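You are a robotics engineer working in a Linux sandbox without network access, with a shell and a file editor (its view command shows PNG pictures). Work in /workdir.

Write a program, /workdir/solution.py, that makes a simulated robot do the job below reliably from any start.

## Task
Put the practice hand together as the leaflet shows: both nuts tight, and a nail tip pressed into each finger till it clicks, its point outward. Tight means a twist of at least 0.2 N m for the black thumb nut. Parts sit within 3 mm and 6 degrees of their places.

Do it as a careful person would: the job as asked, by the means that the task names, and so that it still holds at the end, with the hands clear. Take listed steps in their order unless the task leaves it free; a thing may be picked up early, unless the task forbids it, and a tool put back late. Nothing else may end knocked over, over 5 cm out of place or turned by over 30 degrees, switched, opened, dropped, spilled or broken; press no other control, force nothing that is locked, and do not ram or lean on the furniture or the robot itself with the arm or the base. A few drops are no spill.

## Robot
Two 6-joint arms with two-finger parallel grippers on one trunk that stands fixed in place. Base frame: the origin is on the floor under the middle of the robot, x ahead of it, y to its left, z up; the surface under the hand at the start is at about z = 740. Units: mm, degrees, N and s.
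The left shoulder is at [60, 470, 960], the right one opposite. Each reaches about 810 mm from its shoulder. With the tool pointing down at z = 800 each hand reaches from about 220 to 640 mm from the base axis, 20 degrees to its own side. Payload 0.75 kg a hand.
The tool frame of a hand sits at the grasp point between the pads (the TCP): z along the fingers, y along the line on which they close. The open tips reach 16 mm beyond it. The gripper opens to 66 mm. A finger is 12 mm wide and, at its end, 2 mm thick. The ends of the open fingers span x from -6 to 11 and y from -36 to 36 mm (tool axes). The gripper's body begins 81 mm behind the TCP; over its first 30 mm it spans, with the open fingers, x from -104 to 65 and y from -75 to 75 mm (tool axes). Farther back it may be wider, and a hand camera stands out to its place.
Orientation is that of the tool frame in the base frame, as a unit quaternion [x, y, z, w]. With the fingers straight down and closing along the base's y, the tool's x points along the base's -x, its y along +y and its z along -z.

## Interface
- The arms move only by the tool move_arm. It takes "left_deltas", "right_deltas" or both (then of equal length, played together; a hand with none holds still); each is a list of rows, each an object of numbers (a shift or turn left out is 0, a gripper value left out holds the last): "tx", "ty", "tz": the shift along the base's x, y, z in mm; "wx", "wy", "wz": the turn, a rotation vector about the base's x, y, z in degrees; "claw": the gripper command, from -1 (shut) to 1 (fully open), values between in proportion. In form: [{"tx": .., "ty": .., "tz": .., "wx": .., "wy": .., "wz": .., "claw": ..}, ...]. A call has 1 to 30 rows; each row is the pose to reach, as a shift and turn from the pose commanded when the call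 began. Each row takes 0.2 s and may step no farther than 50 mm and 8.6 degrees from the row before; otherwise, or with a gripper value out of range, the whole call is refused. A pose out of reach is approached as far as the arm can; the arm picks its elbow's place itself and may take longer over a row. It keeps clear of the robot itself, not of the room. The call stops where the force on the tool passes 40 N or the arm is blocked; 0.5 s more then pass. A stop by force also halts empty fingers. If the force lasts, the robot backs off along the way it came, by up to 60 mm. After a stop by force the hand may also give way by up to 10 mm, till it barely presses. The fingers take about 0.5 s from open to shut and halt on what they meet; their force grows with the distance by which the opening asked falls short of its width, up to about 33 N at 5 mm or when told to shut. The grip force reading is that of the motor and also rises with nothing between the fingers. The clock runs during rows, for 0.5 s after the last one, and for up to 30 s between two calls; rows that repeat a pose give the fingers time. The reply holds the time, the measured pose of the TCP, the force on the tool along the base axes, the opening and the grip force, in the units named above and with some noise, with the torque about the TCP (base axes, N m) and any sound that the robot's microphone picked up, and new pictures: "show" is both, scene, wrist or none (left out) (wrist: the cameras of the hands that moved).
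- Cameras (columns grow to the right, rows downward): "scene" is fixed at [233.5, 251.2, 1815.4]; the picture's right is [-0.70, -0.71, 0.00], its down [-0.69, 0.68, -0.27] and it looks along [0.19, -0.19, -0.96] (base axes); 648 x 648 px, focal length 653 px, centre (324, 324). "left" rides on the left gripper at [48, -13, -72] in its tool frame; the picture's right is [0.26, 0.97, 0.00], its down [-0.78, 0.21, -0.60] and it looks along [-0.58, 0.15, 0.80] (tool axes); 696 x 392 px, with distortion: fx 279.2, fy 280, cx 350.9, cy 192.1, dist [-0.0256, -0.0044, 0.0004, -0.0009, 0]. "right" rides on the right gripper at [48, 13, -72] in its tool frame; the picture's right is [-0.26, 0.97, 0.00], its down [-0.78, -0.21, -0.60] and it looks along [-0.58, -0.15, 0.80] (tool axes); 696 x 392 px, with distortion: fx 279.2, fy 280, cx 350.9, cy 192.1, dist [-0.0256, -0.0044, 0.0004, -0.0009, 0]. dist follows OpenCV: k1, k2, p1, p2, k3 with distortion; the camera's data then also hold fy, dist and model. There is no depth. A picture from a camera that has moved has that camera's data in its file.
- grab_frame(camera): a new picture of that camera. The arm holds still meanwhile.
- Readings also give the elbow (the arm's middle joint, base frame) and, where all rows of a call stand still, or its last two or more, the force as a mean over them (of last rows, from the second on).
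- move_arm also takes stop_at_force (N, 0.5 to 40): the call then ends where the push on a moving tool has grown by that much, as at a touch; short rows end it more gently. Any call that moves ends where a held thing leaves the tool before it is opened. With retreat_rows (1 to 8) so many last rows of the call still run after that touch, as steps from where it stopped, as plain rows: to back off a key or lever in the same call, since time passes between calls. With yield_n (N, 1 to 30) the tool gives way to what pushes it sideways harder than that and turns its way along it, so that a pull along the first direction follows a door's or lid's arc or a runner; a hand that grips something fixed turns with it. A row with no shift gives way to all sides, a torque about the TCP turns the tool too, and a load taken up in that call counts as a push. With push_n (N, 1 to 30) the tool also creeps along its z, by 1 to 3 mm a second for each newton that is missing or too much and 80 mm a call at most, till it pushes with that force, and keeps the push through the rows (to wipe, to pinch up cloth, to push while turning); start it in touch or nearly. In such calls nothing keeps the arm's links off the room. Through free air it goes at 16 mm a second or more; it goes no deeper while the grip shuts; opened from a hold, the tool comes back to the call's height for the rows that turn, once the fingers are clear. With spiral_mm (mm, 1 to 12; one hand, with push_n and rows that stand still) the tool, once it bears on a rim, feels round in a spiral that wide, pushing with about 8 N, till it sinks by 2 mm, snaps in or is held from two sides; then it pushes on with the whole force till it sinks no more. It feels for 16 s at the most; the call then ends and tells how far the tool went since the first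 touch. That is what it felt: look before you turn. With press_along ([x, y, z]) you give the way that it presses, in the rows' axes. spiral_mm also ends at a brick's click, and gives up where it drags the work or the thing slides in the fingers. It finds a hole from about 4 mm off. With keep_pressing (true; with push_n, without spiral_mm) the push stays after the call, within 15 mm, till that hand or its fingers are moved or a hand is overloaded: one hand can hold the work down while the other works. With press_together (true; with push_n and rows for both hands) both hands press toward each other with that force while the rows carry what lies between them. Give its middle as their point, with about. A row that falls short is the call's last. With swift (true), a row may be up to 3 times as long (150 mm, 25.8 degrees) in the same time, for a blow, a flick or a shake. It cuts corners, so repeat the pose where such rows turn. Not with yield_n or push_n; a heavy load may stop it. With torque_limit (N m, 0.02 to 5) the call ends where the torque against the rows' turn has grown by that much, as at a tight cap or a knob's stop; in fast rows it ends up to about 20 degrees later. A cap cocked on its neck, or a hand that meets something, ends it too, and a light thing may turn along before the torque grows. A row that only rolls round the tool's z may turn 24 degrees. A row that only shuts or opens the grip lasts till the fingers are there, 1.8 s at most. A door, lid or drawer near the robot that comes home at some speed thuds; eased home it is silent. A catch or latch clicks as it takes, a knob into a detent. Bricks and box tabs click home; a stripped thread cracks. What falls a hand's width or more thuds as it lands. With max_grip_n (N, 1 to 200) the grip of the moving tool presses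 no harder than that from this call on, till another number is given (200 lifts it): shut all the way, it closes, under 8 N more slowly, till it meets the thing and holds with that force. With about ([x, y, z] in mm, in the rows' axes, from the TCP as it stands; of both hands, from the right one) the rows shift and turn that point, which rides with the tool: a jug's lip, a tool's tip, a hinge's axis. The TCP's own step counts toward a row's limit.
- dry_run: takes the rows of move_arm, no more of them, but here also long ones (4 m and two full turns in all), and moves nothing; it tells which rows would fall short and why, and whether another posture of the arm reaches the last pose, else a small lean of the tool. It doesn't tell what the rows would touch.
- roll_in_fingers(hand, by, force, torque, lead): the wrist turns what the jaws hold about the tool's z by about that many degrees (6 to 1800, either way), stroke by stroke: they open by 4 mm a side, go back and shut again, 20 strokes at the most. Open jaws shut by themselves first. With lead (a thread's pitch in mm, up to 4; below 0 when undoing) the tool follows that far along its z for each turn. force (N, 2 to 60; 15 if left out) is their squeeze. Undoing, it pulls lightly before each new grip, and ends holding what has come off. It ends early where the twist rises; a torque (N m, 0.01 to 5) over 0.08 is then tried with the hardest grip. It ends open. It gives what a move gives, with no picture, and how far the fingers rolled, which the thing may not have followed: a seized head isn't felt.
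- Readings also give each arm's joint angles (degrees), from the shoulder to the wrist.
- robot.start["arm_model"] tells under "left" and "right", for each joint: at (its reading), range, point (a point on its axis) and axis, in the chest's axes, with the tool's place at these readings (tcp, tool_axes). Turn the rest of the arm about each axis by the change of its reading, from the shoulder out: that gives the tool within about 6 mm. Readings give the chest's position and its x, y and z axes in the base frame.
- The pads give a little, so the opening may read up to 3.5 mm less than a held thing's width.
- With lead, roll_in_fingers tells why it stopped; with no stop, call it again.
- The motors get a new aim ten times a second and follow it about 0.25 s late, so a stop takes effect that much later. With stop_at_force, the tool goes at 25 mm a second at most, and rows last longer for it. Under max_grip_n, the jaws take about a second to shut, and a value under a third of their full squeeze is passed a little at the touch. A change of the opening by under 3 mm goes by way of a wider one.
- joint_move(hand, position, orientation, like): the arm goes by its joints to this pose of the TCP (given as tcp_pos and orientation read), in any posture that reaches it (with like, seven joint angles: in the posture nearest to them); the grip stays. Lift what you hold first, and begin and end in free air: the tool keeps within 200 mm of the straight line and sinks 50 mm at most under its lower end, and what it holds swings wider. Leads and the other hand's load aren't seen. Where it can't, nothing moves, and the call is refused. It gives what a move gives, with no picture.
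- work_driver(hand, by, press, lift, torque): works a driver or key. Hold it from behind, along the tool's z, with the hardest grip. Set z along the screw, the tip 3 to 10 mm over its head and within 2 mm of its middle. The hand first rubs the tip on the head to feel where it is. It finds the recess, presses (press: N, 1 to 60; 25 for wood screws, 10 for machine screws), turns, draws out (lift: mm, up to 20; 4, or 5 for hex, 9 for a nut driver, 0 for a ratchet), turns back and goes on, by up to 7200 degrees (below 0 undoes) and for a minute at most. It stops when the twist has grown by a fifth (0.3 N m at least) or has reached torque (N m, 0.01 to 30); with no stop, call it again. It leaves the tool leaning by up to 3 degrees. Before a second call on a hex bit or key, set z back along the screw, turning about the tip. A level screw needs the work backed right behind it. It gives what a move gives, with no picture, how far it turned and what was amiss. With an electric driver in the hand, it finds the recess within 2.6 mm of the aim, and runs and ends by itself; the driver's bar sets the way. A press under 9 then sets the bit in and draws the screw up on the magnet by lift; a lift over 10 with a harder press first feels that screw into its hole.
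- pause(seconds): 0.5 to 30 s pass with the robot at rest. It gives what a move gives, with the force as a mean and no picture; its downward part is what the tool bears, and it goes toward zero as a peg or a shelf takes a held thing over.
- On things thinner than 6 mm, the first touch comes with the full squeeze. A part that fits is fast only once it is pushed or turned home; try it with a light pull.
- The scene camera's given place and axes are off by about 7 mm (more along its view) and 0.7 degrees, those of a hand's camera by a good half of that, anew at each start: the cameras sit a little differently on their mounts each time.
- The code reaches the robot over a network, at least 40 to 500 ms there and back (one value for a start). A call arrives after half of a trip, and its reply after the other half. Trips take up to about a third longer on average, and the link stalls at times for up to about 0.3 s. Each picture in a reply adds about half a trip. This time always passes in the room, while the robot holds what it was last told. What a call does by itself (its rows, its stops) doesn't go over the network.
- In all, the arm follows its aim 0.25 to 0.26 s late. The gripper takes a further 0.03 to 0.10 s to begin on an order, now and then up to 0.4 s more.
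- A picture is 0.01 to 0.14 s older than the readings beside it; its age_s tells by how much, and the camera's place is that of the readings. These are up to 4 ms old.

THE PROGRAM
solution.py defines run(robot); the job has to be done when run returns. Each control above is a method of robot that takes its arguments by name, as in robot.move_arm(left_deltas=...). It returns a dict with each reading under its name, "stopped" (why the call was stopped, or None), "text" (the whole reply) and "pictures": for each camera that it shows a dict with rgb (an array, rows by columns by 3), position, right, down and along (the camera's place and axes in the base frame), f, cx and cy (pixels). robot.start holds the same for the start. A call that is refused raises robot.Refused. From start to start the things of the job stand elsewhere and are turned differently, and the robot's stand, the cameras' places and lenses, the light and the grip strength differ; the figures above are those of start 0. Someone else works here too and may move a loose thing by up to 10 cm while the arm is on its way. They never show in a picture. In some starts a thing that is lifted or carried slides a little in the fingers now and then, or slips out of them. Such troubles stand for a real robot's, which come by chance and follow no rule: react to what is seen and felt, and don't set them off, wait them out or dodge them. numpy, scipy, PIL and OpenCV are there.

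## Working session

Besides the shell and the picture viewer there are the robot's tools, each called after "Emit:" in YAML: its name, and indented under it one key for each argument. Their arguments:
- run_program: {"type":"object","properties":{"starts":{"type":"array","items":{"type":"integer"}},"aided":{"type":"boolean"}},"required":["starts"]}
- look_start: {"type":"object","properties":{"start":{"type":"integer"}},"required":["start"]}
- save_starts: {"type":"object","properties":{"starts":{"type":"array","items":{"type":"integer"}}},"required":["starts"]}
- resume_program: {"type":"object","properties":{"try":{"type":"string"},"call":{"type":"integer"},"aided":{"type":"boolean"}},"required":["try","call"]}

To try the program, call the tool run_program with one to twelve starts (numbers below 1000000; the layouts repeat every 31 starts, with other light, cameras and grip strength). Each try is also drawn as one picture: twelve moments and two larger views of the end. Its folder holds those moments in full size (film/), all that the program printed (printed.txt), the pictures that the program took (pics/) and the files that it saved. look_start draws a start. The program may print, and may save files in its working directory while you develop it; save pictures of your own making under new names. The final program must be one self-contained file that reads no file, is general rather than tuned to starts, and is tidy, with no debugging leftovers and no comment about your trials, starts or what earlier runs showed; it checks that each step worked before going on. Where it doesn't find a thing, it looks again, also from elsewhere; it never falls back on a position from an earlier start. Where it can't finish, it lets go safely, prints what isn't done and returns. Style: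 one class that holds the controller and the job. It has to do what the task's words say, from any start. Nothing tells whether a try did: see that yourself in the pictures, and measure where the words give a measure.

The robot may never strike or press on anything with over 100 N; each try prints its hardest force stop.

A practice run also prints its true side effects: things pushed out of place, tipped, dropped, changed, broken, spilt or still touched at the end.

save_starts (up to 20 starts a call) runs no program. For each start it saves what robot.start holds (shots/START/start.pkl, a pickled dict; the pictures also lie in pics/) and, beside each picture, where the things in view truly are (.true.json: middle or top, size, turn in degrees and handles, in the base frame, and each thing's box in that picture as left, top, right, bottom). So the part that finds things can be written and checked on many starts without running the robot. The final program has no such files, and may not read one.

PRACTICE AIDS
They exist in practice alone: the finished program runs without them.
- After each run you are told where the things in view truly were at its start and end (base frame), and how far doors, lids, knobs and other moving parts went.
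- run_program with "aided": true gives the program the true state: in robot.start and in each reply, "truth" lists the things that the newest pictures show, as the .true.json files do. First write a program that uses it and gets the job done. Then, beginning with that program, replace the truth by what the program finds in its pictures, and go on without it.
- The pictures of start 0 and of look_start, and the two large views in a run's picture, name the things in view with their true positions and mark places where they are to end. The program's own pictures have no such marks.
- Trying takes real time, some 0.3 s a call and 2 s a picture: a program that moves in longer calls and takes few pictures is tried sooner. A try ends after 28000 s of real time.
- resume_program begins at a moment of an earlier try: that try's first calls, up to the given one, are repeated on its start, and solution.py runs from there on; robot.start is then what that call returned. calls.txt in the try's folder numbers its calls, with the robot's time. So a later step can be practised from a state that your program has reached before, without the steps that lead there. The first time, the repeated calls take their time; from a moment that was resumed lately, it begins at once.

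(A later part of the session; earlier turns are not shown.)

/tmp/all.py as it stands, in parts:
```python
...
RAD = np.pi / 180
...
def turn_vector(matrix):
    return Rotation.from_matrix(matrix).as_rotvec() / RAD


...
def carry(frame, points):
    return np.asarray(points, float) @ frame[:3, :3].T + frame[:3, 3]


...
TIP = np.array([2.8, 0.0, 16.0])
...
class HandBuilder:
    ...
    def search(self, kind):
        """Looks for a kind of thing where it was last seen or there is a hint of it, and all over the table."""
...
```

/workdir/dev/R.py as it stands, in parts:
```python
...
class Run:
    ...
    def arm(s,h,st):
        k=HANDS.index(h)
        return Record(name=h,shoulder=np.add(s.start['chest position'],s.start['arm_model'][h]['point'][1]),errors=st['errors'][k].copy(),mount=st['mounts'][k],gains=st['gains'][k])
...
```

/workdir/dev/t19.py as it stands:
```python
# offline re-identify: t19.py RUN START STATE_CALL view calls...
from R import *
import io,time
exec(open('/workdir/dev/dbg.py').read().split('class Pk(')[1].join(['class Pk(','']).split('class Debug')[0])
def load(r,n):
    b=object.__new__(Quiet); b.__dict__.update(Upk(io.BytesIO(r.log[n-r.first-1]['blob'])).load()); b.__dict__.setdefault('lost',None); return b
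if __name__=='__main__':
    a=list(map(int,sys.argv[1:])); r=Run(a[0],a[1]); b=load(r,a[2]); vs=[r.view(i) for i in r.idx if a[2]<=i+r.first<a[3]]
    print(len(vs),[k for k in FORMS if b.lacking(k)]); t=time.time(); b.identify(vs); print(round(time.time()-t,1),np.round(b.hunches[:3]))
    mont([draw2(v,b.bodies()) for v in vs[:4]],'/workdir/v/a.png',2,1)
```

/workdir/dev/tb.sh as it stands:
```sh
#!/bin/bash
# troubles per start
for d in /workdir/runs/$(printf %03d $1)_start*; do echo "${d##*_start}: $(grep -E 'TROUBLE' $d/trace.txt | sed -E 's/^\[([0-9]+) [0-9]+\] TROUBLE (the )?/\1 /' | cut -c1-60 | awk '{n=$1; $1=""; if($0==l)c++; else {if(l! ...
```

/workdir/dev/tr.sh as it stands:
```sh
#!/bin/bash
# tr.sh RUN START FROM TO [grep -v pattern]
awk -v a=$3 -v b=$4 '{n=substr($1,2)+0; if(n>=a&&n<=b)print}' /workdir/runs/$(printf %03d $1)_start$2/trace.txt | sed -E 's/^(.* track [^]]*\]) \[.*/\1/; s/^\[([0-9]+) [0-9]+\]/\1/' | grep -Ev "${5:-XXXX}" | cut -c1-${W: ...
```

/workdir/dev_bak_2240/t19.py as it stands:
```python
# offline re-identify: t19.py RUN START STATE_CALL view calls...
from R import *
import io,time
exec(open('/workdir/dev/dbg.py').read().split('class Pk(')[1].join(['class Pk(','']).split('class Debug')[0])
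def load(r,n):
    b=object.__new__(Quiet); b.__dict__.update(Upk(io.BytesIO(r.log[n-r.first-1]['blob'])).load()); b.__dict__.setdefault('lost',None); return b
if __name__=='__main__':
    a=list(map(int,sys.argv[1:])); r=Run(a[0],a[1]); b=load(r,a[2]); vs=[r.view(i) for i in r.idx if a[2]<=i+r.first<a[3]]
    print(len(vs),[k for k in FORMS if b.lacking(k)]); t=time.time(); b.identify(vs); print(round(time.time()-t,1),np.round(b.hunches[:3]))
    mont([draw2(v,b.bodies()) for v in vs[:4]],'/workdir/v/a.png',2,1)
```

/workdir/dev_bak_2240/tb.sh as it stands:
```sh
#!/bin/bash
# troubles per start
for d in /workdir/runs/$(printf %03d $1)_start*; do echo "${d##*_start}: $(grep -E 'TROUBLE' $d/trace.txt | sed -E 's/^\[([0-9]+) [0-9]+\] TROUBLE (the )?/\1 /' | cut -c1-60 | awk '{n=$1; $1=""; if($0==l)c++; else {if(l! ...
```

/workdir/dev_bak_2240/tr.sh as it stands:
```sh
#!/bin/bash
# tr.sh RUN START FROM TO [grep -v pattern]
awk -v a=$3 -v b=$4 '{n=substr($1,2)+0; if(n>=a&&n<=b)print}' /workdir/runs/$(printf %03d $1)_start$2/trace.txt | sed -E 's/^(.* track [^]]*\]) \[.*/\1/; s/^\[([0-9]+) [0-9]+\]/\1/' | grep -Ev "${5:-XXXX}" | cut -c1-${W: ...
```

Emit:
run_program:
  starts: [17,18,20,21,22,24,25,26,27,28,30,34]

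```text
start 17: the program ran to its end; ended at 2240 s after 1378 calls; force stops 10, the hardest at 44 N; side effects: none; picture: runs/028_start17/film.png
truly, at the start (base frame, mm): hand rest middle [461.0, 25.0, 784.0], turned -90.0 degrees; round riser middle [296.0, 270.0, 752.0], turned 10.0 degrees; round riser middle [278.0, 75.0, 749.0], turned 149.0 degrees; finger bolster middle [338.0, 429.0, 758.0], turned 10.0 degrees; palm shell middle [496.0, 257.0, 755.0], turned -117.0 degrees; practice thumb middle [530.0, -148.0, 755.0], turned -93.0 degrees; medium practice finger middle [529.0, -90.0, 755.0], turned -89.0 degrees; long practice finger middle [579.0, -282.0, 755.0], turned -171.0 degrees; medium practice finger middle [494.0, -284.0, 755.0], turned 79.0 degrees; short practice finger middle [608.0, -387.0, 749.0], turned -98.0 degrees; domed hand shell middle [537.0, 426.0, 752.0], turned 43.0 degrees; black thumb nut middle [294.0, -110.0, 746.0], turned 51.0 degrees; black thumb nut middle [453.0, -194.0, 752.0], turned 101.0 degrees; red nail tip middle [408.0, -130.0, 757.0], turned -90.0 degrees; red nail tip middle [408.0, -180.0, 757.0], turned -90.0 degrees; red nail tip middle [408.0, -230.0, 757.0], turned -90.0 degrees
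truly, at the end (base frame, mm): hand rest middle [398.0, 80.0, 784.0], turned -11.0 degrees; finger bolster middle [392.0, -3.0, 772.0], turned 169.0 degrees; palm shell middle [416.0, 124.0, 785.0], turned -11.0 degrees; practice thumb middle [352.0, 107.0, 795.0], turned -59.0 degrees; medium practice finger middle [411.0, 27.0, 795.0], turned -7.0 degrees; long practice finger middle [381.0, 27.0, 795.0], turned -17.0 degrees; medium practice finger middle [358.0, 38.0, 795.0], turned -24.0 degrees; short practice finger middle [441.0, 29.0, 795.0], turned 7.0 degrees; domed hand shell middle [416.0, 124.0, 801.0], turned -11.0 degrees; black thumb nut middle [425.0, 170.0, 815.0], turned 24.0 degrees; black thumb nut middle [413.0, 105.0, 815.0], turned 25.0 degrees; red nail tip middle [445.0, -4.0, 796.0], turned 9.0 degrees; red nail tip middle [406.0, -13.0, 796.0], turned -6.0 degrees; red nail tip middle [323.0, 89.0, 797.0], turned -58.0 degrees; red nail tip middle [368.0, -17.0, 796.0], turned -17.0 degrees; red nail tip middle [341.0, 2.0, 796.0], turned -25.0 degrees
The practice hand is put together.
wall 2586 cpu 88

start 18: the program ran to its end; ended at 2256 s after 1275 calls; force stops 0; side effects: none; picture: runs/028_start18/film.png
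truly, at the start (base frame, mm): hand rest middle [511.0, -25.0, 784.0], turned -90.0 degrees; round riser middle [337.0, -19.0, 749.0], turned 57.0 degrees; round riser middle [376.0, -173.0, 755.0], turned 162.0 degrees; finger bolster middle [395.0, 325.0, 760.0], turned -150.0 degrees; palm shell middle [567.0, 155.0, 755.0], turned -90.0 degrees; practice thumb middle [533.0, -329.0, 755.0], turned 83.0 degrees; medium practice finger middle [406.0, -480.0, 749.0], turned 63.0 degrees; long practice finger middle [670.0, -329.0, 749.0], turned 4.0 degrees; medium practice finger middle [531.0, -486.0, 749.0], turned 131.0 degrees; short practice finger middle [553.0, -162.0, 755.0], turned -124.0 degrees; domed hand shell middle [659.0, 293.0, 753.0], turned -108.0 degrees; black thumb nut middle [370.0, -376.0, 752.0], turned -142.0 degrees; black thumb nut middle [317.0, -97.0, 746.0], turned 64.0 degrees; red nail tip middle [458.0, -180.0, 757.0], turned -90.0 degrees; red nail tip middle [458.0, -230.0, 757.0], turned -90.0 degrees; red nail tip middle [458.0, -280.0, 757.0], turned -90.0 degrees
truly, at the end (base frame, mm): hand rest middle [416.0, 19.0, 784.0], turned -21.0 degrees; finger bolster middle [397.0, -62.0, 772.0], turned -21.0 degrees; palm shell middle [442.0, 60.0, 785.0], turned -22.0 degrees; practice thumb middle [376.0, 55.0, 795.0], turned -69.0 degrees; medium practice finger middle [420.0, -35.0, 795.0], turned -16.0 degrees; long practice finger middle [390.0, -29.0, 795.0], turned -28.0 degrees; medium practice finger middle [369.0, -14.0, 795.0], turned -34.0 degrees; short practice finger middle [449.0, -38.0, 795.0], turned -3.0 degrees; domed hand shell middle [442.0, 58.0, 801.0], turned -21.0 degrees; black thumb nut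 middle [435.0, 41.0, 815.0], turned -93.0 degrees; black thumb nut middle [459.0, 102.0, 815.0], turned 28.0 degrees; red nail tip middle [447.0, -72.0, 796.0], turned -5.0 degrees; red nail tip middle [409.0, -73.0, 796.0], turned -17.0 degrees; red nail tip middle [368.0, -70.0, 796.0], turned -28.0 degrees; red nail tip middle [347.0, -47.0, 797.0], turned -35.0 degrees; red nail tip middle [344.0, 43.0, 797.0], turned -70.0 degrees
The practice hand is put together.
wall 2402 cpu 94

start 20: the program ran to its end; ended at 2727 s after 1842 calls; force stops 1, the hardest at 42 N; side effects: none; picture: runs/028_start20/film.png
truly, at the start (base frame, mm): hand rest middle [461.0, 25.0, 784.0], turned -90.0 degrees; round riser middle [291.0, 97.0, 749.0], turned 28.0 degrees; round riser middle [270.0, 171.0, 749.0], turned 15.0 degrees; finger bolster middle [315.0, 360.0, 760.0], turned -99.0 degrees; palm shell middle [517.0, 205.0, 755.0], turned -90.0 degrees; practice thumb middle [622.0, -268.0, 749.0], turned -176.0 degrees; medium practice finger middle [475.0, -443.0, 749.0], turned -58.0 degrees; long practice finger middle [556.0, -124.0, 755.0], turned 99.0 degrees; medium practice finger middle [615.0, -362.0, 754.0], turned -126.0 degrees; short practice finger middle [334.0, -282.0, 755.0], turned 70.0 degrees; domed hand shell middle [480.0, 381.0, 753.0], turned 129.0 degrees; black thumb nut middle [334.0, -385.0, 746.0], turned 58.0 degrees; black thumb nut middle [321.0, -112.0, 752.0], turned -17.0 degrees; red nail tip middle [408.0, -130.0, 757.0], turned -90.0 degrees; red nail tip middle [408.0, -180.0, 757.0], turned -90.0 degrees; red nail tip middle [408.0, -230.0, 757.0], turned -90.0 degrees
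truly, at the end (base frame, mm): hand rest middle [377.0, 56.0, 784.0], turned -16.0 degrees; round riser middle [414.0, 142.0, 767.0], turned 36.0 degrees; finger bolster middle [363.0, -25.0, 772.0], turned 163.0 degrees; palm shell middle [400.0, 97.0, 785.0], turned -17.0 degrees; practice thumb middle [335.0, 88.0, 795.0], turned -66.0 degrees; medium practice finger middle [333.0, 18.0, 795.0], turned -30.0 degrees; long practice finger middle [356.0, 4.0, 795.0], turned -22.0 degrees; medium practice finger middle [383.0, 2.0, 795.0], turned -15.0 degrees; short practice finger middle [413.0, 0.0, 795.0], turned -1.0 degrees; domed hand shell middle [400.0, 97.0, 801.0], turned -17.0 degrees; black thumb nut middle [458.0, 221.0, 752.0], turned 20.0 degrees; black thumb nut middle [413.0, 142.0, 815.0], turned -79.0 degrees; red nail tip middle [409.0, -130.0, 757.0], turned -90.0 degrees; red nail tip middle [409.0, -180.0, 757.0], turned -90.0 degrees; red nail tip middle [409.0, -230.0, 757.0], turned -90.0 degrees; red nail tip middle [409.0, -280.0, 757.0], turned -90.0 degrees
Not done: fit the front nut, and the 6 steps after it.
wall 2856 cpu 136

start 21: the program ran to its end; ended at 1219 s after 756 calls; force stops 0; side effects: none; picture: runs/028_start21/film.png
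truly, at the start (base frame, mm): hand rest middle [500.0, -52.0, 784.0], turned -72.0 degrees; round riser middle [275.0, 203.0, 749.0], turned -39.0 degrees; round riser middle [321.0, -40.0, 755.0], turned -122.0 degrees; finger bolster middle [402.0, 330.0, 760.0], turned 103.0 degrees; palm shell middle [524.0, 133.0, 755.0], turned -90.0 degrees; practice thumb middle [480.0, -486.0, 749.0], turned -36.0 degrees; medium practice finger middle [350.0, -250.0, 755.0], turned -18.0 degrees; long practice finger middle [344.0, -472.0, 753.0], turned 173.0 degrees; medium practice finger middle [299.0, -136.0, 753.0], turned 148.0 degrees; short practice finger middle [553.0, -266.0, 755.0], turned 24.0 degrees; domed hand shell middle [599.0, 287.0, 753.0], turned -108.0 degrees; black thumb nut middle [274.0, -226.0, 746.0], turned 124.0 degrees; black thumb nut middle [609.0, -351.0, 752.0], turned -54.0 degrees; red nail tip middle [413.0, -202.0, 757.0], turned -90.0 degrees; red nail tip middle [412.0, -252.0, 757.0], turned -90.0 degrees; red nail tip middle [412.0, -302.0, 757.0], turned -90.0 degrees
truly, at the end (base frame, mm): hand rest middle [393.0, 24.0, 784.0], turned -25.0 degrees; finger bolster middle [367.0, -53.0, 772.0], turned 155.0 degrees; palm shell middle [421.0, 61.0, 785.0], turned -26.0 degrees; practice thumb middle [356.0, 62.0, 795.0], turned -74.0 degrees; medium practice finger middle [341.0, -4.0, 795.0], turned -43.0 degrees; long practice finger middle [365.0, -24.0, 795.0], turned -29.0 degrees; medium practice finger middle [389.0, -30.0, 795.0], turned -25.0 degrees; short practice finger middle [420.0, -36.0, 795.0], turned -10.0 degrees; domed hand shell middle [421.0, 62.0, 801.0], turned -25.0 degrees; black thumb nut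 middle [513.0, -55.0, 752.0], turned 121.0 degrees; black thumb nut middle [588.0, -32.0, 752.0], turned -66.0 degrees; red nail tip middle [412.0, -202.0, 757.0], turned -90.0 degrees; red nail tip middle [412.0, -252.0, 757.0], turned -90.0 degrees; red nail tip middle [412.0, -302.0, 757.0], turned -90.0 degrees; red nail tip middle [411.0, -352.0, 757.0], turned -90.0 degrees; red nail tip middle [411.0, -402.0, 757.0], turned -90.0 degrees
Not done: fit the rear nut, and the 8 steps after it.
wall 1245 cpu 86

start 22: the program ran to its end; ended at 1376 s after 808 calls; force stops 0; side effects: none; picture: runs/028_start22/film.png
truly, at the start (base frame, mm): hand rest middle [433.0, 48.0, 784.0], turned 94.0 degrees; round riser middle [594.0, 71.0, 755.0], turned 158.0 degrees; round riser middle [514.0, -87.0, 755.0], turned 176.0 degrees; finger bolster middle [397.0, 402.0, 760.0], turned -27.0 degrees; palm shell middle [333.0, 249.0, 755.0], turned 121.0 degrees; practice thumb middle [567.0, -319.0, 755.0], turned 156.0 degrees; medium practice finger middle [619.0, -193.0, 753.0], turned 157.0 degrees; long practice finger middle [303.0, -261.0, 754.0], turned -77.0 degrees; medium practice finger middle [490.0, -187.0, 755.0], turned 107.0 degrees; short practice finger middle [340.0, -108.0, 755.0], turned -108.0 degrees; domed hand shell middle [557.0, 372.0, 753.0], turned -171.0 degrees; black thumb nut middle [266.0, -107.0, 746.0], turned -54.0 degrees; black thumb nut middle [413.0, -460.0, 746.0], turned -48.0 degrees; red nail tip middle [409.0, -121.0, 757.0], turned -90.0 degrees; red nail tip middle [409.0, -171.0, 757.0], turned -90.0 degrees; red nail tip middle [409.0, -221.0, 757.0], turned -90.0 degrees
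truly, at the end (base frame, mm): hand rest middle [376.0, 51.0, 784.0], turned -3.0 degrees; round riser middle [390.0, 144.0, 767.0], turned 170.0 degrees; finger bolster middle [382.0, -31.0, 772.0], turned 177.0 degrees; palm shell middle [388.0, 97.0, 785.0], turned -4.0 degrees; practice thumb middle [327.0, 73.0, 795.0], turned -52.0 degrees; medium practice finger middle [396.0, 0.0, 795.0], turned 1.0 degrees; long practice finger middle [369.0, -4.0, 795.0], turned -6.0 degrees; medium practice finger middle [342.0, 4.0, 795.0], turned -15.0 degrees; short practice finger middle [424.0, 6.0, 795.0], turned 13.0 degrees; domed hand shell middle [389.0, 97.0, 801.0], turned -2.0 degrees; black thumb nut middle [391.0, 143.0, 815.0], turned -149.0 degrees; black thumb nut middle [386.0, 232.0, 752.0], turned -42.0 degrees; red nail tip middle [409.0, -121.0, 757.0], turned -90.0 degrees; red nail tip middle [409.0, -171.0, 757.0], turned -90.0 degrees; red nail tip middle [409.0, -221.0, 757.0], turned -90.0 degrees; red nail tip middle [409.0, -271.0, 757.0], turned -90.0 degrees
Not done: fit the front nut, and the 6 steps after it.
wall 1468 cpu 81

start 24: the program ran to its end; ended at 740 s after 341 calls; force stops 0; side effects: hand riser on the floor; picture: runs/028_start24/film.png
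truly, at the start (base frame, mm): hand rest middle [461.0, 25.0, 784.0], turned -90.0 degrees; round riser middle [269.0, -51.0, 749.0], turned 70.0 degrees; round riser middle [302.0, 10.0, 753.0], turned 76.0 degrees; finger bolster middle [434.0, 341.0, 760.0], turned 160.0 degrees; palm shell middle [517.0, 205.0, 755.0], turned -90.0 degrees; practice thumb middle [527.0, -290.0, 755.0], turned 94.0 degrees; medium practice finger middle [600.0, -171.0, 755.0], turned -10.0 degrees; long practice finger middle [570.0, -453.0, 749.0], turned 172.0 degrees; medium practice finger middle [289.0, -331.0, 749.0], turned -164.0 degrees; short practice finger middle [355.0, -362.0, 755.0], turned -12.0 degrees; domed hand shell middle [595.0, 379.0, 753.0], turned -94.0 degrees; black thumb nut middle [613.0, -248.0, 750.0], turned 112.0 degrees; black thumb nut middle [316.0, -249.0, 752.0], turned 68.0 degrees; red nail tip middle [408.0, -130.0, 757.0], turned -90.0 degrees; red nail tip middle [408.0, -180.0, 757.0], turned -90.0 degrees; red nail tip middle [408.0, -230.0, 757.0], turned -90.0 degrees
truly, at the end (base frame, mm): hand rest middle [401.0, 31.0, 784.0], turned -2.0 degrees; round riser middle [414.0, 124.0, 767.0], turned 83.0 degrees; finger bolster middle [434.0, 341.0, 760.0], turned 160.0 degrees; palm shell middle [557.0, 520.0, 749.0], turned 90.0 degrees; practice thumb middle [527.0, -290.0, 755.0], turned 94.0 degrees; medium practice finger middle [600.0, -171.0, 755.0], turned -10.0 degrees; long practice finger middle [570.0, -453.0, 749.0], turned 172.0 degrees; medium practice finger middle [289.0, -331.0, 749.0], turned -164.0 degrees; short practice finger middle [355.0, -362.0, 755.0], turned -12.0 degrees; domed hand shell middle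 [595.0, 379.0, 753.0], turned -94.0 degrees; black thumb nut middle [614.0, -248.0, 750.0], turned 112.0 degrees; black thumb nut middle [316.0, -249.0, 752.0], turned 68.0 degrees; red nail tip middle [408.0, -130.0, 757.0], turned -90.0 degrees; red nail tip middle [408.0, -180.0, 757.0], turned -90.0 degrees; red nail tip middle [408.0, -230.0, 757.0], turned -90.0 degrees; red nail tip middle [408.0, -280.0, 757.0], turned -90.0 degrees
Not done: fit the front riser, and the 17 steps after it.
wall 711 cpu 94

start 25: the program ran to its end; ended at 726 s after 365 calls; force stops 0; side effects: none; picture: runs/028_start25/film.png
truly, at the start (base frame, mm): hand rest middle [477.0, 32.0, 784.0], turned -90.0 degrees; round riser middle [285.0, 91.0, 749.0], turned 178.0 degrees; round riser middle [284.0, 199.0, 749.0], turned 116.0 degrees; finger bolster middle [351.0, 309.0, 760.0], turned 95.0 degrees; palm shell middle [534.0, 212.0, 755.0], turned -90.0 degrees; practice thumb middle [315.0, -371.0, 751.0], turned -152.0 degrees; medium practice finger middle [446.0, -381.0, 749.0], turned -88.0 degrees; long practice finger middle [542.0, -332.0, 755.0], turned -90.0 degrees; medium practice finger middle [575.0, -240.0, 755.0], turned 79.0 degrees; short practice finger middle [343.0, -149.0, 755.0], turned -85.0 degrees; domed hand shell middle [520.0, 424.0, 752.0], turned 141.0 degrees; black thumb nut middle [282.0, -263.0, 746.0], turned 131.0 degrees; black thumb nut middle [544.0, -446.0, 746.0], turned -94.0 degrees; red nail tip middle [423.0, -123.0, 757.0], turned -90.0 degrees; red nail tip middle [422.0, -173.0, 757.0], turned -90.0 degrees; red nail tip middle [422.0, -223.0, 757.0], turned -90.0 degrees
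truly, at the end (base frame, mm): hand rest middle [406.0, 46.0, 784.0], turned -20.0 degrees; finger bolster middle [386.0, -34.0, 772.0], turned 160.0 degrees; palm shell middle [430.0, 87.0, 785.0], turned -20.0 degrees; practice thumb middle [343.0, -466.0, 749.0], turned -144.0 degrees; medium practice finger middle [446.0, -381.0, 749.0], turned -88.0 degrees; long practice finger middle [542.0, -332.0, 755.0], turned -90.0 degrees; medium practice finger middle [575.0, -240.0, 755.0], turned 79.0 degrees; short practice finger middle [343.0, -149.0, 755.0], turned -85.0 degrees; domed hand shell middle [520.0, 425.0, 752.0], turned 142.0 degrees; black thumb nut middle [282.0, -263.0, 746.0], turned 131.0 degrees; black thumb nut middle [544.0, -446.0, 746.0], turned -94.0 degrees; red nail tip middle [423.0, -123.0, 757.0], turned -90.0 degrees; red nail tip middle [423.0, -173.0, 757.0], turned -90.0 degrees; red nail tip middle [422.0, -223.0, 757.0], turned -90.0 degrees; red nail tip middle [422.0, -273.0, 757.0], turned -90.0 degrees; red nail tip middle [422.0, -323.0, 757.0], turned -90.0 degrees
Not done: fit the thumb, and the 14 steps after it.
wall 724 cpu 78

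start 26: the program ran to its end; ended at 1869 s after 1076 calls; force stops 0; side effects: none; picture: runs/028_start26/film.png
truly, at the start (base frame, mm): hand rest middle [461.0, -25.0, 784.0], turned -90.0 degrees; round riser middle [285.0, -146.0, 749.0], turned 68.0 degrees; round riser middle [294.0, 40.0, 749.0], turned -110.0 degrees; finger bolster middle [334.0, 119.0, 760.0], turned -170.0 degrees; palm shell middle [517.0, 155.0, 755.0], turned -90.0 degrees; practice thumb middle [271.0, -378.0, 749.0], turned 176.0 degrees; medium practice finger middle [619.0, -196.0, 749.0], turned 177.0 degrees; long practice finger middle [531.0, -194.0, 755.0], turned -115.0 degrees; medium practice finger middle [529.0, -392.0, 755.0], turned 71.0 degrees; short practice finger middle [503.0, -494.0, 749.0], turned -130.0 degrees; domed hand shell middle [528.0, 388.0, 751.0], turned 66.0 degrees; black thumb nut middle [332.0, -404.0, 752.0], turned 157.0 degrees; black thumb nut middle [319.0, -470.0, 746.0], turned 21.0 degrees; red nail tip middle [408.0, -180.0, 757.0], turned -90.0 degrees; red nail tip middle [408.0, -230.0, 757.0], turned -90.0 degrees; red nail tip middle [408.0, -280.0, 757.0], turned -90.0 degrees
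truly, at the end (base frame, mm): hand rest middle [364.0, -7.0, 784.0], turned -24.0 degrees; finger bolster middle [340.0, -86.0, 772.0], turned 155.0 degrees; palm shell middle [391.0, 32.0, 785.0], turned -24.0 degrees; practice thumb middle [326.0, 31.0, 795.0], turned -73.0 degrees; medium practice finger middle [366.0, -62.0, 795.0], turned -18.0 degrees; long practice finger middle [338.0, -56.0, 795.0], turned -27.0 degrees; medium practice finger middle [315.0, -38.0, 795.0], turned -36.0 degrees; short practice finger middle [395.0, -66.0, 795.0], turned -4.0 degrees; domed hand shell middle [391.0, 31.0, 801.0], turned -24.0 degrees; black thumb nut middle [384.0, 14.0, 815.0], turned 130.0 degrees; black thumb nut middle [411.0, 74.0, 815.0], turned -107.0 degrees; red nail tip middle [392.0, -99.0, 796.0], turned -6.0 degrees; red nail tip middle [353.0, -100.0, 796.0], turned -19.0 degrees; red nail tip middle [317.0, -97.0, 797.0], turned -27.0 degrees; red nail tip middle [292.0, -70.0, 796.0], turned -36.0 degrees; red nail tip middle [293.0, 21.0, 797.0], turned -74.0 degrees
The practice hand is put together.
wall 2072 cpu 79

start 27: the program ran to its end; ended at 2779 s after 1638 calls; force stops 1, the hardest at 40 N; side effects: none; picture: runs/028_start27/film.png
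truly, at the start (base frame, mm): hand rest middle [461.0, 25.0, 784.0], turned -90.0 degrees; round riser middle [622.0, 169.0, 749.0], turned -24.0 degrees; round riser middle [285.0, 223.0, 749.0], turned -156.0 degrees; finger bolster middle [331.0, 379.0, 760.0], turned 55.0 degrees; palm shell middle [517.0, 205.0, 755.0], turned -90.0 degrees; practice thumb middle [473.0, -461.0, 749.0], turned 122.0 degrees; medium practice finger middle [598.0, -292.0, 755.0], turned 93.0 degrees; long practice finger middle [491.0, -106.0, 755.0], turned 69.0 degrees; medium practice finger middle [494.0, -256.0, 755.0], turned -152.0 degrees; short practice finger middle [313.0, -219.0, 755.0], turned -27.0 degrees; domed hand shell middle [506.0, 362.0, 753.0], turned 98.0 degrees; black thumb nut middle [625.0, -91.0, 746.0], turned 36.0 degrees; black thumb nut middle [352.0, -415.0, 746.0], turned -33.0 degrees; red nail tip middle [408.0, -130.0, 757.0], turned -90.0 degrees; red nail tip middle [408.0, -180.0, 757.0], turned -90.0 degrees; red nail tip middle [408.0, -230.0, 757.0], turned -90.0 degrees
truly, at the end (base frame, mm): hand rest middle [385.0, 56.0, 784.0], turned 0.0 degrees; finger bolster middle [397.0, -25.0, 772.0], turned -180.0 degrees; palm shell middle [395.0, 102.0, 785.0], turned -1.0 degrees; practice thumb middle [335.0, 75.0, 795.0], turned -49.0 degrees; medium practice finger middle [410.0, 6.0, 795.0], turned 8.0 degrees; long practice finger middle [376.0, 0.0, 795.0], turned -10.0 degrees; medium practice finger middle [353.0, 7.0, 795.0], turned -13.0 degrees; short practice finger middle [436.0, 13.0, 795.0], turned 18.0 degrees; domed hand shell middle [395.0, 102.0, 801.0], turned 0.0 degrees; black thumb nut middle [395.0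, 149.0, 815.0], turned -6.0 degrees; black thumb nut middle [395.0, 83.0, 815.0], turned -115.0 degrees; red nail tip middle [368.0, -45.0, 796.0], turned -11.0 degrees; red nail tip middle [338.0, -126.0, 750.0], turned 161.0 degrees; red nail tip middle [481.0, -120.0, 753.0], turned 6.0 degrees; red nail tip middle [344.0, -32.0, 797.0], turned -12.0 degrees; red nail tip middle [309.0, 52.0, 796.0], turned -49.0 degrees
Not done: fit the nail of the ring finger, and the 1 steps after it.
wall 3207 cpu 104

start 28: the program ran to its end; ended at 969 s after 618 calls; force stops 0; side effects: none; picture: runs/028_start28/film.png
truly, at the start (base frame, mm): hand rest middle [511.0, -25.0, 784.0], turned -90.0 degrees; round riser middle [399.0, -177.0, 755.0], turned -11.0 degrees; round riser middle [673.0, 180.0, 749.0], turned -76.0 degrees; finger bolster middle [383.0, 257.0, 760.0], turned -42.0 degrees; palm shell middle [567.0, 155.0, 755.0], turned -90.0 degrees; practice thumb middle [658.0, -390.0, 755.0], turned 44.0 degrees; medium practice finger middle [556.0, -459.0, 749.0], turned 82.0 degrees; long practice finger middle [374.0, -396.0, 755.0], turned -166.0 degrees; medium practice finger middle [572.0, -284.0, 755.0], turned -90.0 degrees; short practice finger middle [505.0, -171.0, 755.0], turned -2.0 degrees; domed hand shell middle [543.0, 365.0, 753.0], turned -135.0 degrees; black thumb nut middle [338.0, -72.0, 746.0], turned -101.0 degrees; black thumb nut middle [433.0, -419.0, 752.0], turned -122.0 degrees; red nail tip middle [458.0, -180.0, 757.0], turned -90.0 degrees; red nail tip middle [458.0, -230.0, 757.0], turned -90.0 degrees; red nail tip middle [458.0, -280.0, 757.0], turned -90.0 degrees
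truly, at the end (base frame, mm): hand rest middle [421.0, 32.0, 784.0], turned -19.0 degrees; finger bolster middle [404.0, -49.0, 772.0], turned 161.0 degrees; palm shell middle [446.0, 72.0, 785.0], turned -21.0 degrees; practice thumb middle [380.0, 67.0, 795.0], turned -69.0 degrees; medium practice finger middle [423.0, -22.0, 795.0], turned -19.0 degrees; long practice finger middle [398.0, -19.0, 795.0], turned -23.0 degrees; medium practice finger middle [375.0, -3.0, 795.0], turned -32.0 degrees; short practice finger middle [453.0, -26.0, 795.0], turned -4.0 degrees; domed hand shell middle [446.0, 73.0, 801.0], turned -19.0 degrees; black thumb nut middle [561.0, -59.0, 752.0], turned -99.0 degrees; black thumb nut middle [439.0, -427.0, 749.0], turned -113.0 degrees; red nail tip middle [458.0, -180.0, 757.0], turned -90.0 degrees; red nail tip middle [458.0, -230.0, 757.0], turned -90.0 degrees; red nail tip middle [458.0, -280.0, 757.0], turned -90.0 degrees; red nail tip middle [458.0, -330.0, 757.0], turned -90.0 degrees; red nail tip middle [458.0, -379.0, 757.0], turned -100.0 degrees
Not done: fit the rear nut, and the 8 steps after it.
wall 1019 cpu 70

start 30: the program ran to its end; ended at 2080 s after 1434 calls; force stops 0; side effects: none; picture: runs/028_start30/film.png
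truly, at the start (base frame, mm): hand rest middle [466.0, 34.0, 784.0], turned -90.0 degrees; round riser middle [358.0, -126.0, 755.0], turned -19.0 degrees; round riser middle [433.0, 424.0, 754.0], turned -113.0 degrees; finger bolster middle [361.0, 241.0, 760.0], turned -169.0 degrees; palm shell middle [522.0, 215.0, 755.0], turned -90.0 degrees; practice thumb middle [287.0, -86.0, 752.0], turned -34.0 degrees; medium practice finger middle [534.0, -118.0, 755.0], turned 115.0 degrees; long practice finger middle [503.0, -299.0, 755.0], turned -75.0 degrees; medium practice finger middle [533.0, -223.0, 755.0], turned 89.0 degrees; short practice finger middle [278.0, -294.0, 749.0], turned -16.0 degrees; domed hand shell middle [524.0, 332.0, 753.0], turned 94.0 degrees; black thumb nut middle [488.0, -440.0, 746.0], turned -14.0 degrees; black thumb nut middle [337.0, -421.0, 746.0], turned 9.0 degrees; red nail tip middle [413.0, -121.0, 757.0], turned -90.0 degrees; red nail tip middle [413.0, -171.0, 757.0], turned -90.0 degrees; red nail tip middle [413.0, -221.0, 757.0], turned -90.0 degrees
truly, at the end (base frame, mm): hand rest middle [408.0, 39.0, 784.0], turned -11.0 degrees; round riser middle [435.0, 128.0, 767.0], turned 161.0 degrees; finger bolster middle [403.0, -44.0, 772.0], turned 169.0 degrees; palm shell middle [426.0, 82.0, 785.0], turned -12.0 degrees; practice thumb middle [362.0, 67.0, 795.0], turned -61.0 degrees; long practice finger middle [389.0, -14.0, 795.0], turned -19.0 degrees; medium practice finger middle [366.0, -3.0, 795.0], turned -24.0 degrees; domed hand shell middle [426.0, 83.0, 801.0], turned -11.0 degrees; black thumb nut middle [435.0, 128.0, 815.0], turned 54.0 degrees; red nail tip middle [413.0, -121.0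, 757.0], turned -90.0 degrees; red nail tip middle [413.0, -171.0, 757.0], turned -90.0 degrees; red nail tip middle [413.0, -221.0, 757.0], turned -90.0 degrees; red nail tip middle [413.0, -271.0, 757.0], turned -90.0 degrees
Not done: fit the front nut, and the 6 steps after it.
wall 2244 cpu 99

start 34: the program ran to its end; ended at 403 s after 212 calls; force stops 0; side effects: none; picture: runs/028_start34/film.png
truly, at the start (base frame, mm): hand rest middle [471.0, 40.0, 784.0], turned -90.0 degrees; round riser middle [297.0, 370.0, 749.0], turned 129.0 degrees; round riser middle [310.0, 244.0, 753.0], turned 142.0 degrees; finger bolster middle [409.0, 418.0, 760.0], turned -84.0 degrees; palm shell middle [526.0, 221.0, 755.0], turned -90.0 degrees; practice thumb middle [313.0, -102.0, 754.0], turned -65.0 degrees; medium practice finger middle [596.0, -99.0, 755.0], turned 73.0 degrees; long practice finger middle [606.0, -349.0, 755.0], turned 177.0 degrees; medium practice finger middle [323.0, -358.0, 755.0], turned -39.0 degrees; short practice finger middle [564.0, -217.0, 755.0], turned -146.0 degrees; domed hand shell middle [522.0, 408.0, 753.0], turned -165.0 degrees; black thumb nut middle [402.0, -447.0, 746.0], turned -58.0 degrees; black thumb nut middle [319.0, -38.0, 752.0], turned -131.0 degrees; red nail tip middle [419.0, -115.0, 757.0], turned -90.0 degrees; red nail tip middle [419.0, -165.0, 757.0], turned -90.0 degrees; red nail tip middle [420.0, -215.0, 757.0], turned -90.0 degrees
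truly, at the end (base frame, mm): hand rest middle [379.0, 64.0, 784.0], turned -20.0 degrees; round riser middle [297.0, 370.0, 749.0], turned 129.0 degrees; round riser middle [421.0, 148.0, 767.0], turned -161.0 degrees; finger bolster middle [409.0, 418.0, 760.0], turned -84.0 degrees; palm shell middle [527.0, 220.0, 755.0], turned -90.0 degrees; practice thumb middle [545.0, -464.0, 749.0], turned -90.0 degrees; medium practice finger middle [596.0, -99.0, 755.0], turned 73.0 degrees; long practice finger middle [606.0, -349.0, 755.0], turned 177.0 degrees; medium practice finger middle [323.0, -358.0, 755.0], turned -39.0 degrees; short practice finger middle [564.0, -217.0, 755.0], turned -146.0 degrees; domed hand shell middle [522.0, 408.0, 753.0], turned -165.0 degrees; black thumb nut middle [402.0, -447.0, 746.0], turned -58.0 degrees; black thumb nut middle [345.0, -192.0, 752.0], turned -133.0 degrees; red nail tip middle [419.0, -115.0, 757.0], turned -90.0 degrees; red nail tip middle [419.0, -165.0, 757.0], turned -90.0 degrees; red nail tip middle [420.0, -215.0, 757.0], turned -90.0 degrees
Not done: fit the front riser, and the 17 steps after it.
wall 445 cpu 54
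```

```bash
cd /workdir/dev; bash tb.sh 28 | cut -c1-900
```

```text
17: 241 stopped in row 2 (left hand): the force on the tool pass x9; 491 stopped in row 2 (right hand): the force on the tool pas; 824 front nut has shifted in the jaws x3; 1112 front nut does not go on; 1160 front nut has shifted in the jaws
18: 203 riser is not where it was; 308 jaws did not get round the palm x2; 428 jaws did not get round the long finger; 585 rear nut has shifted in the jaws x4; 931 front nut does not go on; 949 front nut has shifted in the jaws x2
20: 68 jaws did not get round the palm; 72 riser is not where it was; 123 jaws did not get round the palm x4; 330 stopped in row 10 (left hand): the force on the tool pas; 378 thumb slipped out of the jaws x2; 413 jaws missed the thumb x2; 424 thumb is out of reach; 433 jaws missed the thumb x2; 542 medium finger is not where it was; 723 jaws missed the rear nut; 896 front nut does not go on; 985 front nut has shifted in the jaws x9; 1788 nut is not on its seat; 1808 front nut has shifted in the jaws; 1832 an arm fell short of its pose
21: 65 jaws did not get round the palm; 417 rear nut has shifted in the jaws x13
22: 458 rear nut has shifted in the jaws; 582 nut is not where it was; 603 front nut has shifted in the jaws x3; 650 nut does not lie as it was put down; 669 front nut has shifted in the jaws x8
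24: 89 rest cannot be pulled nearer x3; 163 riser is not where it was x2; 314 riser is out of reach x13
25: 149 jaws did not get round the palm; 313 an arm fell short of its pose x13
26: 224 bolster has shifted in the jaws; 273 jaws did not get round the palm; 544 rear nut has shifted in the jaws x4; 793 front nut has shifted in the jaws
27: 93 long finger is not where it was; 470 nut is not on its seat; 489 rear nut has shifted in the jaws; 604 front nut has shifted in the jaws x4; 952 stopped in row 2 (right hand): the force on the tool pas; 993 an arm fell short of its pose; 1036 nail of the ring finger has shifted in the jaws x2; 1083 an arm fell short of its pose; 1092 nail does not lie as it was put down; 1117 an arm fell short of its pose; 1126 nail does not lie as it was put down; 1360 nail of the ring finger does not go on; 1368 nail does not lie as it was put down; 1389 nail of the ring finger has shifted in the jaws; 1603 nail of the ring finger does not go on; 1620 jaws missed the nail; 1624 nail is not where it was x2
28: 232 palm is not where it was; 249 jaws did not get round the palm x3; 536 rear nut has shifted in the jaws; 551 jaws did not get round the nut; 555 nut is not where it was; 558 an arm fell short of its pose x15
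30: 65 jaws did not get round the palm; 220 bolster is not where it was; 637 front nut has shifted in the jaws x2; 897 front nut does not go on; 916 front nut has shifted in the jaws x9; 1425 front nut does not go on
34: 75 jaws did not get round the palm; 185 riser is out of reach x13
```

```bash
cd /workdir/dev; bash tr.sh 28 21 395 520 'approach|closed' | head -60
```

```text
397 enter [0.21 -0.16 27.82] [-6.8 6.5 -0.2]
398 press 3 [0.21 -0.16 27.82] -> [-0.14 0.38 25.22] [3.2 -2. 2.4] 58.5
400 track dome 0.91 132 [-0.14 -0.17 0.2 0.03 0.01 -0.11]
400 in [-0.58 0.02 20.94] [0.02 0.1 -0.44] [0.7 -0.8 0.9] 58.5
401 seated [-0.63 -0.5 0.57]
406 track rest 0.99 140 [0.26 0.02 -0.05 -0.01 -0.08 -0.18]
406 final 0.93 [-0.66 0.03 0.6 0.26 -0.28 0.1]
406 MOVE rear nut 2.2 right [0. 0. 6.] [15. -35. 43.] [441.2 102. 808.1 5. 0.1] 
409 track nut 0.97 123 [1.82 1.66 -0.35 -0.04 -0.05 -3.16]
417 track nut 0.94 127 [4.66 5.32 -1.08 -3.54 4.17 0.37]
417 TROUBLE the rear nut has shifted in the jaws
419 track nut 0.96 129 [0.28 0.11 -0.18 -0.46 0.1 -0.15]
425 track nut 0.99 127 [1.89 -2.55 -0.59 0.1 -0.07 -1.31]
425 MOVE rear nut 2.3 right [0. 0. 6.] [12. -29. 44.] [441.2 102. 808.1 5. 0.1] 
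427 track nut 1.03 123 [-0.02 -0.07 -0.37 0.08 -0.05 -0.92]
436 track nut 1.01 131 [3.47 3.34 -1.51 -5.61 4.44 -0.25]
436 track rest 0.94 92 [-0.08 0.23 -0.13 0.05 -0.04 0.1]
442 enter [0.1 0.76 14.52] [-3.7 -6.1 1.4]
443 press 3 [0.1 0.76 14.52] -> [-0.7 -0.18 11.77] [-2.5 -4.9 3.6] 24.4
444 press 3.5 [-0.7 -0.18 11.77] -> [-0.62 -0.09 11.76] [0.1 1. 5.8] 24.4
447 track nut 1.0 131 [0.01 0.08 -0.11 0.03 0.34 0.07]
447 track rest 0.96 60 [0.31 -0.06 0.01 0.01 -0.05 -0.02]
449 track nut 1.0 130 [0.1 0.07 -0.09 0.02 -0.05 -0.03]
451 track nut 1.0 131 [0.08 0.07 -0.06 0.03 -0.16 0.02]
451 track rest 0.94 30 [-0.05 0.12 -0.06 0.02 -0.01 -0.03]
453 track nut 1.01 131 [-0. 0.04 -0.07 0.13 0.2 -0.01]
455 track nut 1.0 131 [0.04 0.1 -0.05 0.24 -0.06 0.03]
455 track rest 0.96 49 [0.28 0.44 0.15 0.04 0.01 -0.02]
457 track nut 1.01 131 [0.05 0.05 -0.09 0.03 -0.14 0.05]
457 track rest 0.97 66 [-0.36 -0.37 -0.07 -0.01 0.05 -0.11]
463 enter [0.36 -0.39 13.52] [-5.4 -8.1 1.9]
464 press 3 [0.36 -0.39 13.52] -> [-0.1 -1.1 11.09] [-1.3 -0.4 4.2] 24.4
466 press 3 [0.73 0.78 11.35] -> [0.78 1.1 11.28] [1.9 2.1 7.] 24.4
467 track nut 0.97 131 [0.01 0.09 -0.02 0.24 0.1 0.1]
467 in [0.78 1.17 11.25] [0.68 -0.12 0.19] [1.6 2.7 6.] 24.4
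470 track nut 1.01 131 [0.02 0.07 -0.03 0.06 -0.05 0.08]
470 track rest 0.97 68 [0.11 -0.08 0.09 -0. -0.03 0.02]
472 track nut 1.01 131 [0.13 0.05 -0.09 -0.21 -0.37 0.02]
474 track nut 1.01 131 [0.05 0.03 -0.04 -0.01 -0.07 0.]
474 TROUBLE the rear nut has shifted in the jaws
476 track nut 1.02 132 [-0. 0.03 -0.03 0.15 0.13 -0.01]
482 track nut 1.01 126 [0.63 -2.87 -0.55 0.05 -0.17 -1.1]
482 MOVE rear nut 2.4 right [0. 0. 6.] [12. -29. 44.] [441.4 102.1 808.3 4.9 0.2] 
484 track nut 1.05 121 [0.04 0.03 -0.33 0.08 -0.2 -1.05]
493 track nut 0.98 131 [3.82 3.94 -0.3 -5.2 5.19 0.07]
493 track rest 0.96 89 [-0.52 -0.54 -0.19 0.02 -0.03 0.19]
495 track nut 1.0 131 [0.15 0.13 -0.13 -0.07 -0.19 -0.05]
497 track nut 0.99 132 [0.13 0.08 -0.08 -0.06 -0.27 -0.03]
497 track rest 0.95 33 [0.35 0.72 -0. -0.01 -0. -0.06]
499 track nut 1.0 132 [0.03 0.08 -0.09 0.03 0.09 0.04]
499 track rest 0.98 26 [-0.4 -0.19 -0.04 -0.01 0.02 -0.1]
501 track nut 0.99 132 [0.06 0.09 -0.05 0.28 -0.02 0.01]
501 track rest 0.94 52 [0.51 0.46 0.6 0.03 0.05 -0.02]
503 track nut 1.01 132 [0.01 0.04 -0.07 0.05 0.09 0.03]
503 track rest 0.97 63 [-0.07 -0.67 -0.37 0.01 0.01 0.06]
507 enter [-0.5 0.22 13.66] [-4.9 -7.4 1.1]
508 press 3 [-0.5 0.22 13.66] -> [-1.08 -1.45 10.99] [-2.2 -4.9 3.8] 24.4
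510 press 3 [0.64 1.09 11.12] -> [0.03 0.87 10.79] [-2. -1.7 6.9] 24.1
511 track nut 0.96 130 [0.27 0.55 1.09 5.68 -5.04 0.27]
511 in [-1.02 0.09 10.77] [5.54 -4.8 -0.07] [-1.4 -3.3 4.3] 23.3
```

```bash
cd /workdir/dev; cat sl.py R.py ps.py sh.py
```

```text
from R import *
import re
np.set_printoptions(precision=1,suppress=True,linewidth=200)
for n in sys.argv[1:]:
  for d in sorted(glob.glob(f'/workdir/runs/{int(n):03d}_start*/trace.txt')):
    st=re.search(r'start(\d+)',d).group(1); L=open(d).read().split('\n'); r=None
    for k,l in enumerate(L):
        if 'slipped' in l:
            r=r or Run(n,st); c=int(l[1:].split()[0]); e=r.log[c-r.first-1]; h='left' if 'left_deltas' in e['kw'] else 'right'
            kc=max(j for j in range(k) if 'closed' in L[j]); c0=int(L[kc][1:].split()[0]); p0=np.array(r.log[c0-r.first-1]['reply'][h+'_tcp_pos'])
            f=next((x for x in L[k:] if 'found' in x),'')
            print(n,st,l[:45],c-c0,p0,np.array(e['reply'][h+'_tcp_pos'])-p0,'t',round(e['reply']['time_s']-r.log[c0-r.first-1]['reply']['time_s'],1),(e['reply']['stopped'] or '')[:20],e['kw'][h+'_deltas'][-1],e['reply'][h+'_gripper_width'],f.split('found')[-1])
from V import *
import json
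class Run:
    def __init__(s,n,st=None):
        s.dir=rundir(n,st); d=pickle.load(open(s.dir+'/log.pkl','rb')); s.log=d['log']; s.start=d['start']; s.first=d.get('first',0)
        s.files={}
        for h in HANDS:
            fs=sorted([f for f in glob.glob(f'{s.dir}/pics/*_{h}.png') if not f.endswith(f'/000_{h}.png')],key=lambda f:int(f.split('/')[-1].split('_')[0]))
            idx=[i for i,l in enumerate(s.log) if h in l['pics']]
            for i,f in zip(idx,fs[len(fs)-len(idx):] if len(fs)>len(idx) else fs): s.files[i]=(h,f)
        s.maps={}
        s.idx=sorted(s.files)
        s.cal=next((l['after'] for l in s.log if l.get('after') and all(abs(e).sum()>0 for e in l['after']['errors'])),None)
    def arm(s,h,st):
        k=HANDS.index(h)
        return Record(name=h,shoulder=np.add(s.start['chest position'],s.start['arm_model'][h]['point'][1]),errors=st['errors'][k].copy(),mount=st['mounts'][k],gains=st['gains'][k])
    def view(s,i):
        h,f=s.files[i]; l=s.log[i]; st=l['after'] if all(abs(e).sum()>0 for e in l['after']['errors']) else s.cal
        a=s.arm(h,st); p=json.load(open(f[:-4]+'.json')); p['rgb']=cv2.imread(f)[:,:,::-1]
        if h not in s.maps: s.maps[h]=lens_maps(p)
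        v=make_view(p,s.maps[h],a.gains); v.joints=joints_for(a.shoulder,HandBuilder.read_pose(l['reply'],h)); v.opening=l['reply'][h+'_gripper_width']; place_view(v,a); v.arm=a; v.i=i
        return v
    def at(s,n):
        "view for trace tag [n ..]"
        return s.view(max(i for i in s.idx if i<n-s.first))
    def things(s,i,when='after'): return [(FORMS[t[0]],t[1]) for t in s.log[i][when]['things']]
    def show(s,ns,scale=1,box=None,cols=2,when='after',plain=False,gamma=1):
        ims=[]
        for n in ns:
            v=s.at(n); th=[] if plain else s.things(v.i,when)
            ims.append(draw2(v,th,scale,box,gamma))
        mont(ims,'/workdir/v/a.png',cols,1,list(ns))
    def builder(s,cls=None,n=None):
        b=object.__new__(cls or Quiet); st=s.cal if n is None else s.log[s.at(n).i]['after']
        b.mat=st['mat']; b.things=[]; b.steps=leaflet_steps(); b.rest=None; b.lost=None; b.hunches=[]; b.dice=np.random.default_rng(0); b.mishaps=0; b.arms=[s.arm(h,st) for h in HANDS]
        for a in b.arms: a.held=None
        return b
def draw2(view,bodies,scale=1,box=None,gamma=1):
    im=draw(view,[],scale,box,gamma); o=np.zeros(2) if box is None else np.array(box[:2])
    for k,b in enumerate(bodies):
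        m=outline(view,b[0],b[1],bodies[:k]+bodies[k+1:],400)
        if m is None: continue
        for p in ((m.pixels-o+0.5)*scale-0.5)[::2 if scale<2 else 1]:
            x,y=np.round(p).astype(int)
            if 0<=x<im.shape[1] and 0<=y<im.shape[0]: im[y:y+1+(scale>2),x:x+1+(scale>2)]=(0,255,0)
    return im
class Quiet(HandBuilder):
    def say(self,*a): print(' '.join(' '.join(str(x).split()) for x in a))
    def where(self,T): return np.r_[T[:3,3],yaw_of(T),tilt_of(T)].round(1)
from R import *
np.set_printoptions(precision=1,suppress=True,linewidth=200)
n,st=sys.argv[1:3]; r=Run(n,st)
for c in map(int,sys.argv[3:]):
    e=r.log[c-r.first-1]; h=e['kw'].get('hand') or ('left' if 'left_deltas' in e['kw'] else 'right'); T=HandBuilder.read_pose(e['reply'],h); sh=np.add(r.start['chest position'],r.start['arm_model'][h]['point'][1])
    P=carry(T,GRIPPER.points); 
    print(c,e['control'][:5],h[0],T[:3,3],'x',T[:3,0],'z',T[:3,2],'wrist',wrist_centre(sh,T)+sh,'rear',P[P[:,0].argmin()],'q',joints_for(sh,T).round(),'F',e['reply'][h+'_force'],e['reply'][h+'_gripper_width'])
print(r.start['chest position'],sh)
# sh.py RUN START:CALL,CALL ... [box=x0,y0,x1,y1] [scale=2] [cols=3] [plain=1]
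from R import *
o=dict(a.split('=') for a in sys.argv[2:] if '=' in a); ims=[]; lab=[]
box=tuple(map(int,o['box'].split(','))) if 'box' in o else None
for a in sys.argv[2:]:
    if '=' in a: continue
    st,ns=a.split(':'); r=Run(sys.argv[1],st)
    for n in map(int,ns.split(',')):
        v=r.at(n); ims.append(draw2(v,[] if 'plain' in o else r.things(v.i,o.get('when','after')),float(o.get('scale',1)),box,float(o.get('gamma',1)))); lab.append(f'{st}:{n}')
mont(ims,'/workdir/v/a.png',int(o.get('cols',2)),1,lab)
```

```bash
cd /workdir/dev; cat > t28.py <<'EOF'
# first held-track slips in the tool frame: t28.py kind RUNS...
from t19 import *
import re
np.set_printoptions(precision=1,suppress=True,linewidth=200)
rows=[]
for n in sys.argv[2:]:
  for d in sorted(glob.glob(f'/workdir/runs/{int(n):03d}_start*/trace.txt')):
    st=re.search(r'start(\d+)',d).group(1); r=Run(n,st); was=None
    for i in r.idx:
        e=r.log[i]; h=[t for t in e['after']['things'] if t[4]]
        if not h: was=None; continue
        if was is None and sys.argv[1] in h[0][0]:
            b=load(r,i+1+r.first); m=b.move; slip=m.thing.local@m.grip
            lean=np.arcsin(m.grip[2,0])/RAD
            rows.append((round(lean),f'{n}:{st}:{i+1}',h[0][4][0][0],carry(m.grip,TIP),carry(slip,TIP)-TIP,turn_vector(slip[:3,:3]),m.arm.width,e['reply'][m.arm.name+'_grip_force']))
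        was=1
rows.sort(key=lambda x:x[0])
import itertools
for k,g in itertools.groupby(rows,key=lambda x:x[0]):
    g=list(g); A=np.array([np.r_[x[4],x[5][1],x[6],x[7]] for x in g]); print(k,len(g),'mean',A.mean(0),'sd',A.std(0),g[0][1],g[-1][1])
EOF
python3 t28.py nut 24 26 28
```

```text
-43 2 mean [-2.1 -0.8  3.4  1.5 24.4 27.2] sd [2.2 0.8 4.  0.7 0.2 1.2] 26:9:405 28:28:530
-37 16 mean [-2.4 -0.2  2.9  3.6 24.  31.6] sd [2.5 0.2 2.7 2.6 0.6 3. ] 24:2:504 28:30:501
-31 8 mean [-4.  -0.6  3.6  6.8 24.  31.6] sd [0.8 0.5 1.2 1.6 0.8 3. ] 28:17:824 28:30:934
-25 41 mean [-3.4 -0.7  3.4  7.8 24.2 27.4] sd [1.4 0.4 1.9 9.2 0.7 4. ] 24:2:598 28:30:1260
-18 4 mean [-2.4  0.2  3.   6.3 24.3 30. ] sd [1.5 0.8 1.6 3.6 0.7 3.7] 26:46:680 28:22:441
-10 3 mean [-2.8 -0.2  2.3 10.3 24.1 29.7] sd [0.1 0.6 0.7 0.3 0.7 2.1] 28:18:659 28:26:813
0 22 mean [ -1.3  -0.1   0.  -21.4  24.2  29.8] sd [ 1.1  0.3  1.2 21.3  0.7  4.3] 26:11:86 28:34:105
18 1 mean [-0.5  0.2 -0.4 -1.3 24.3 33.1] sd [0. 0. 0. 0. 0. 0.] 26:10:425 26:10:425
25 2 mean [-0.8 -0.1  0.9 -0.1 24.1 30. ] sd [0.3 0.1 0.2 0.4 0.2 2.1] 28:26:666 28:27:752
31 1 mean [-0.6 -0.3 -0.   0.  24.8 33.5] sd [0. 0. 0. 0. 0. 0.] 28:17:1179 28:17:1179
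```

```bash
cd /workdir/dev; python3 sh.py 28 21:409,417,436,493 box=250,130,470,330 scale=2 cols=4 gamma=0.6
```

```text
(no output)
```

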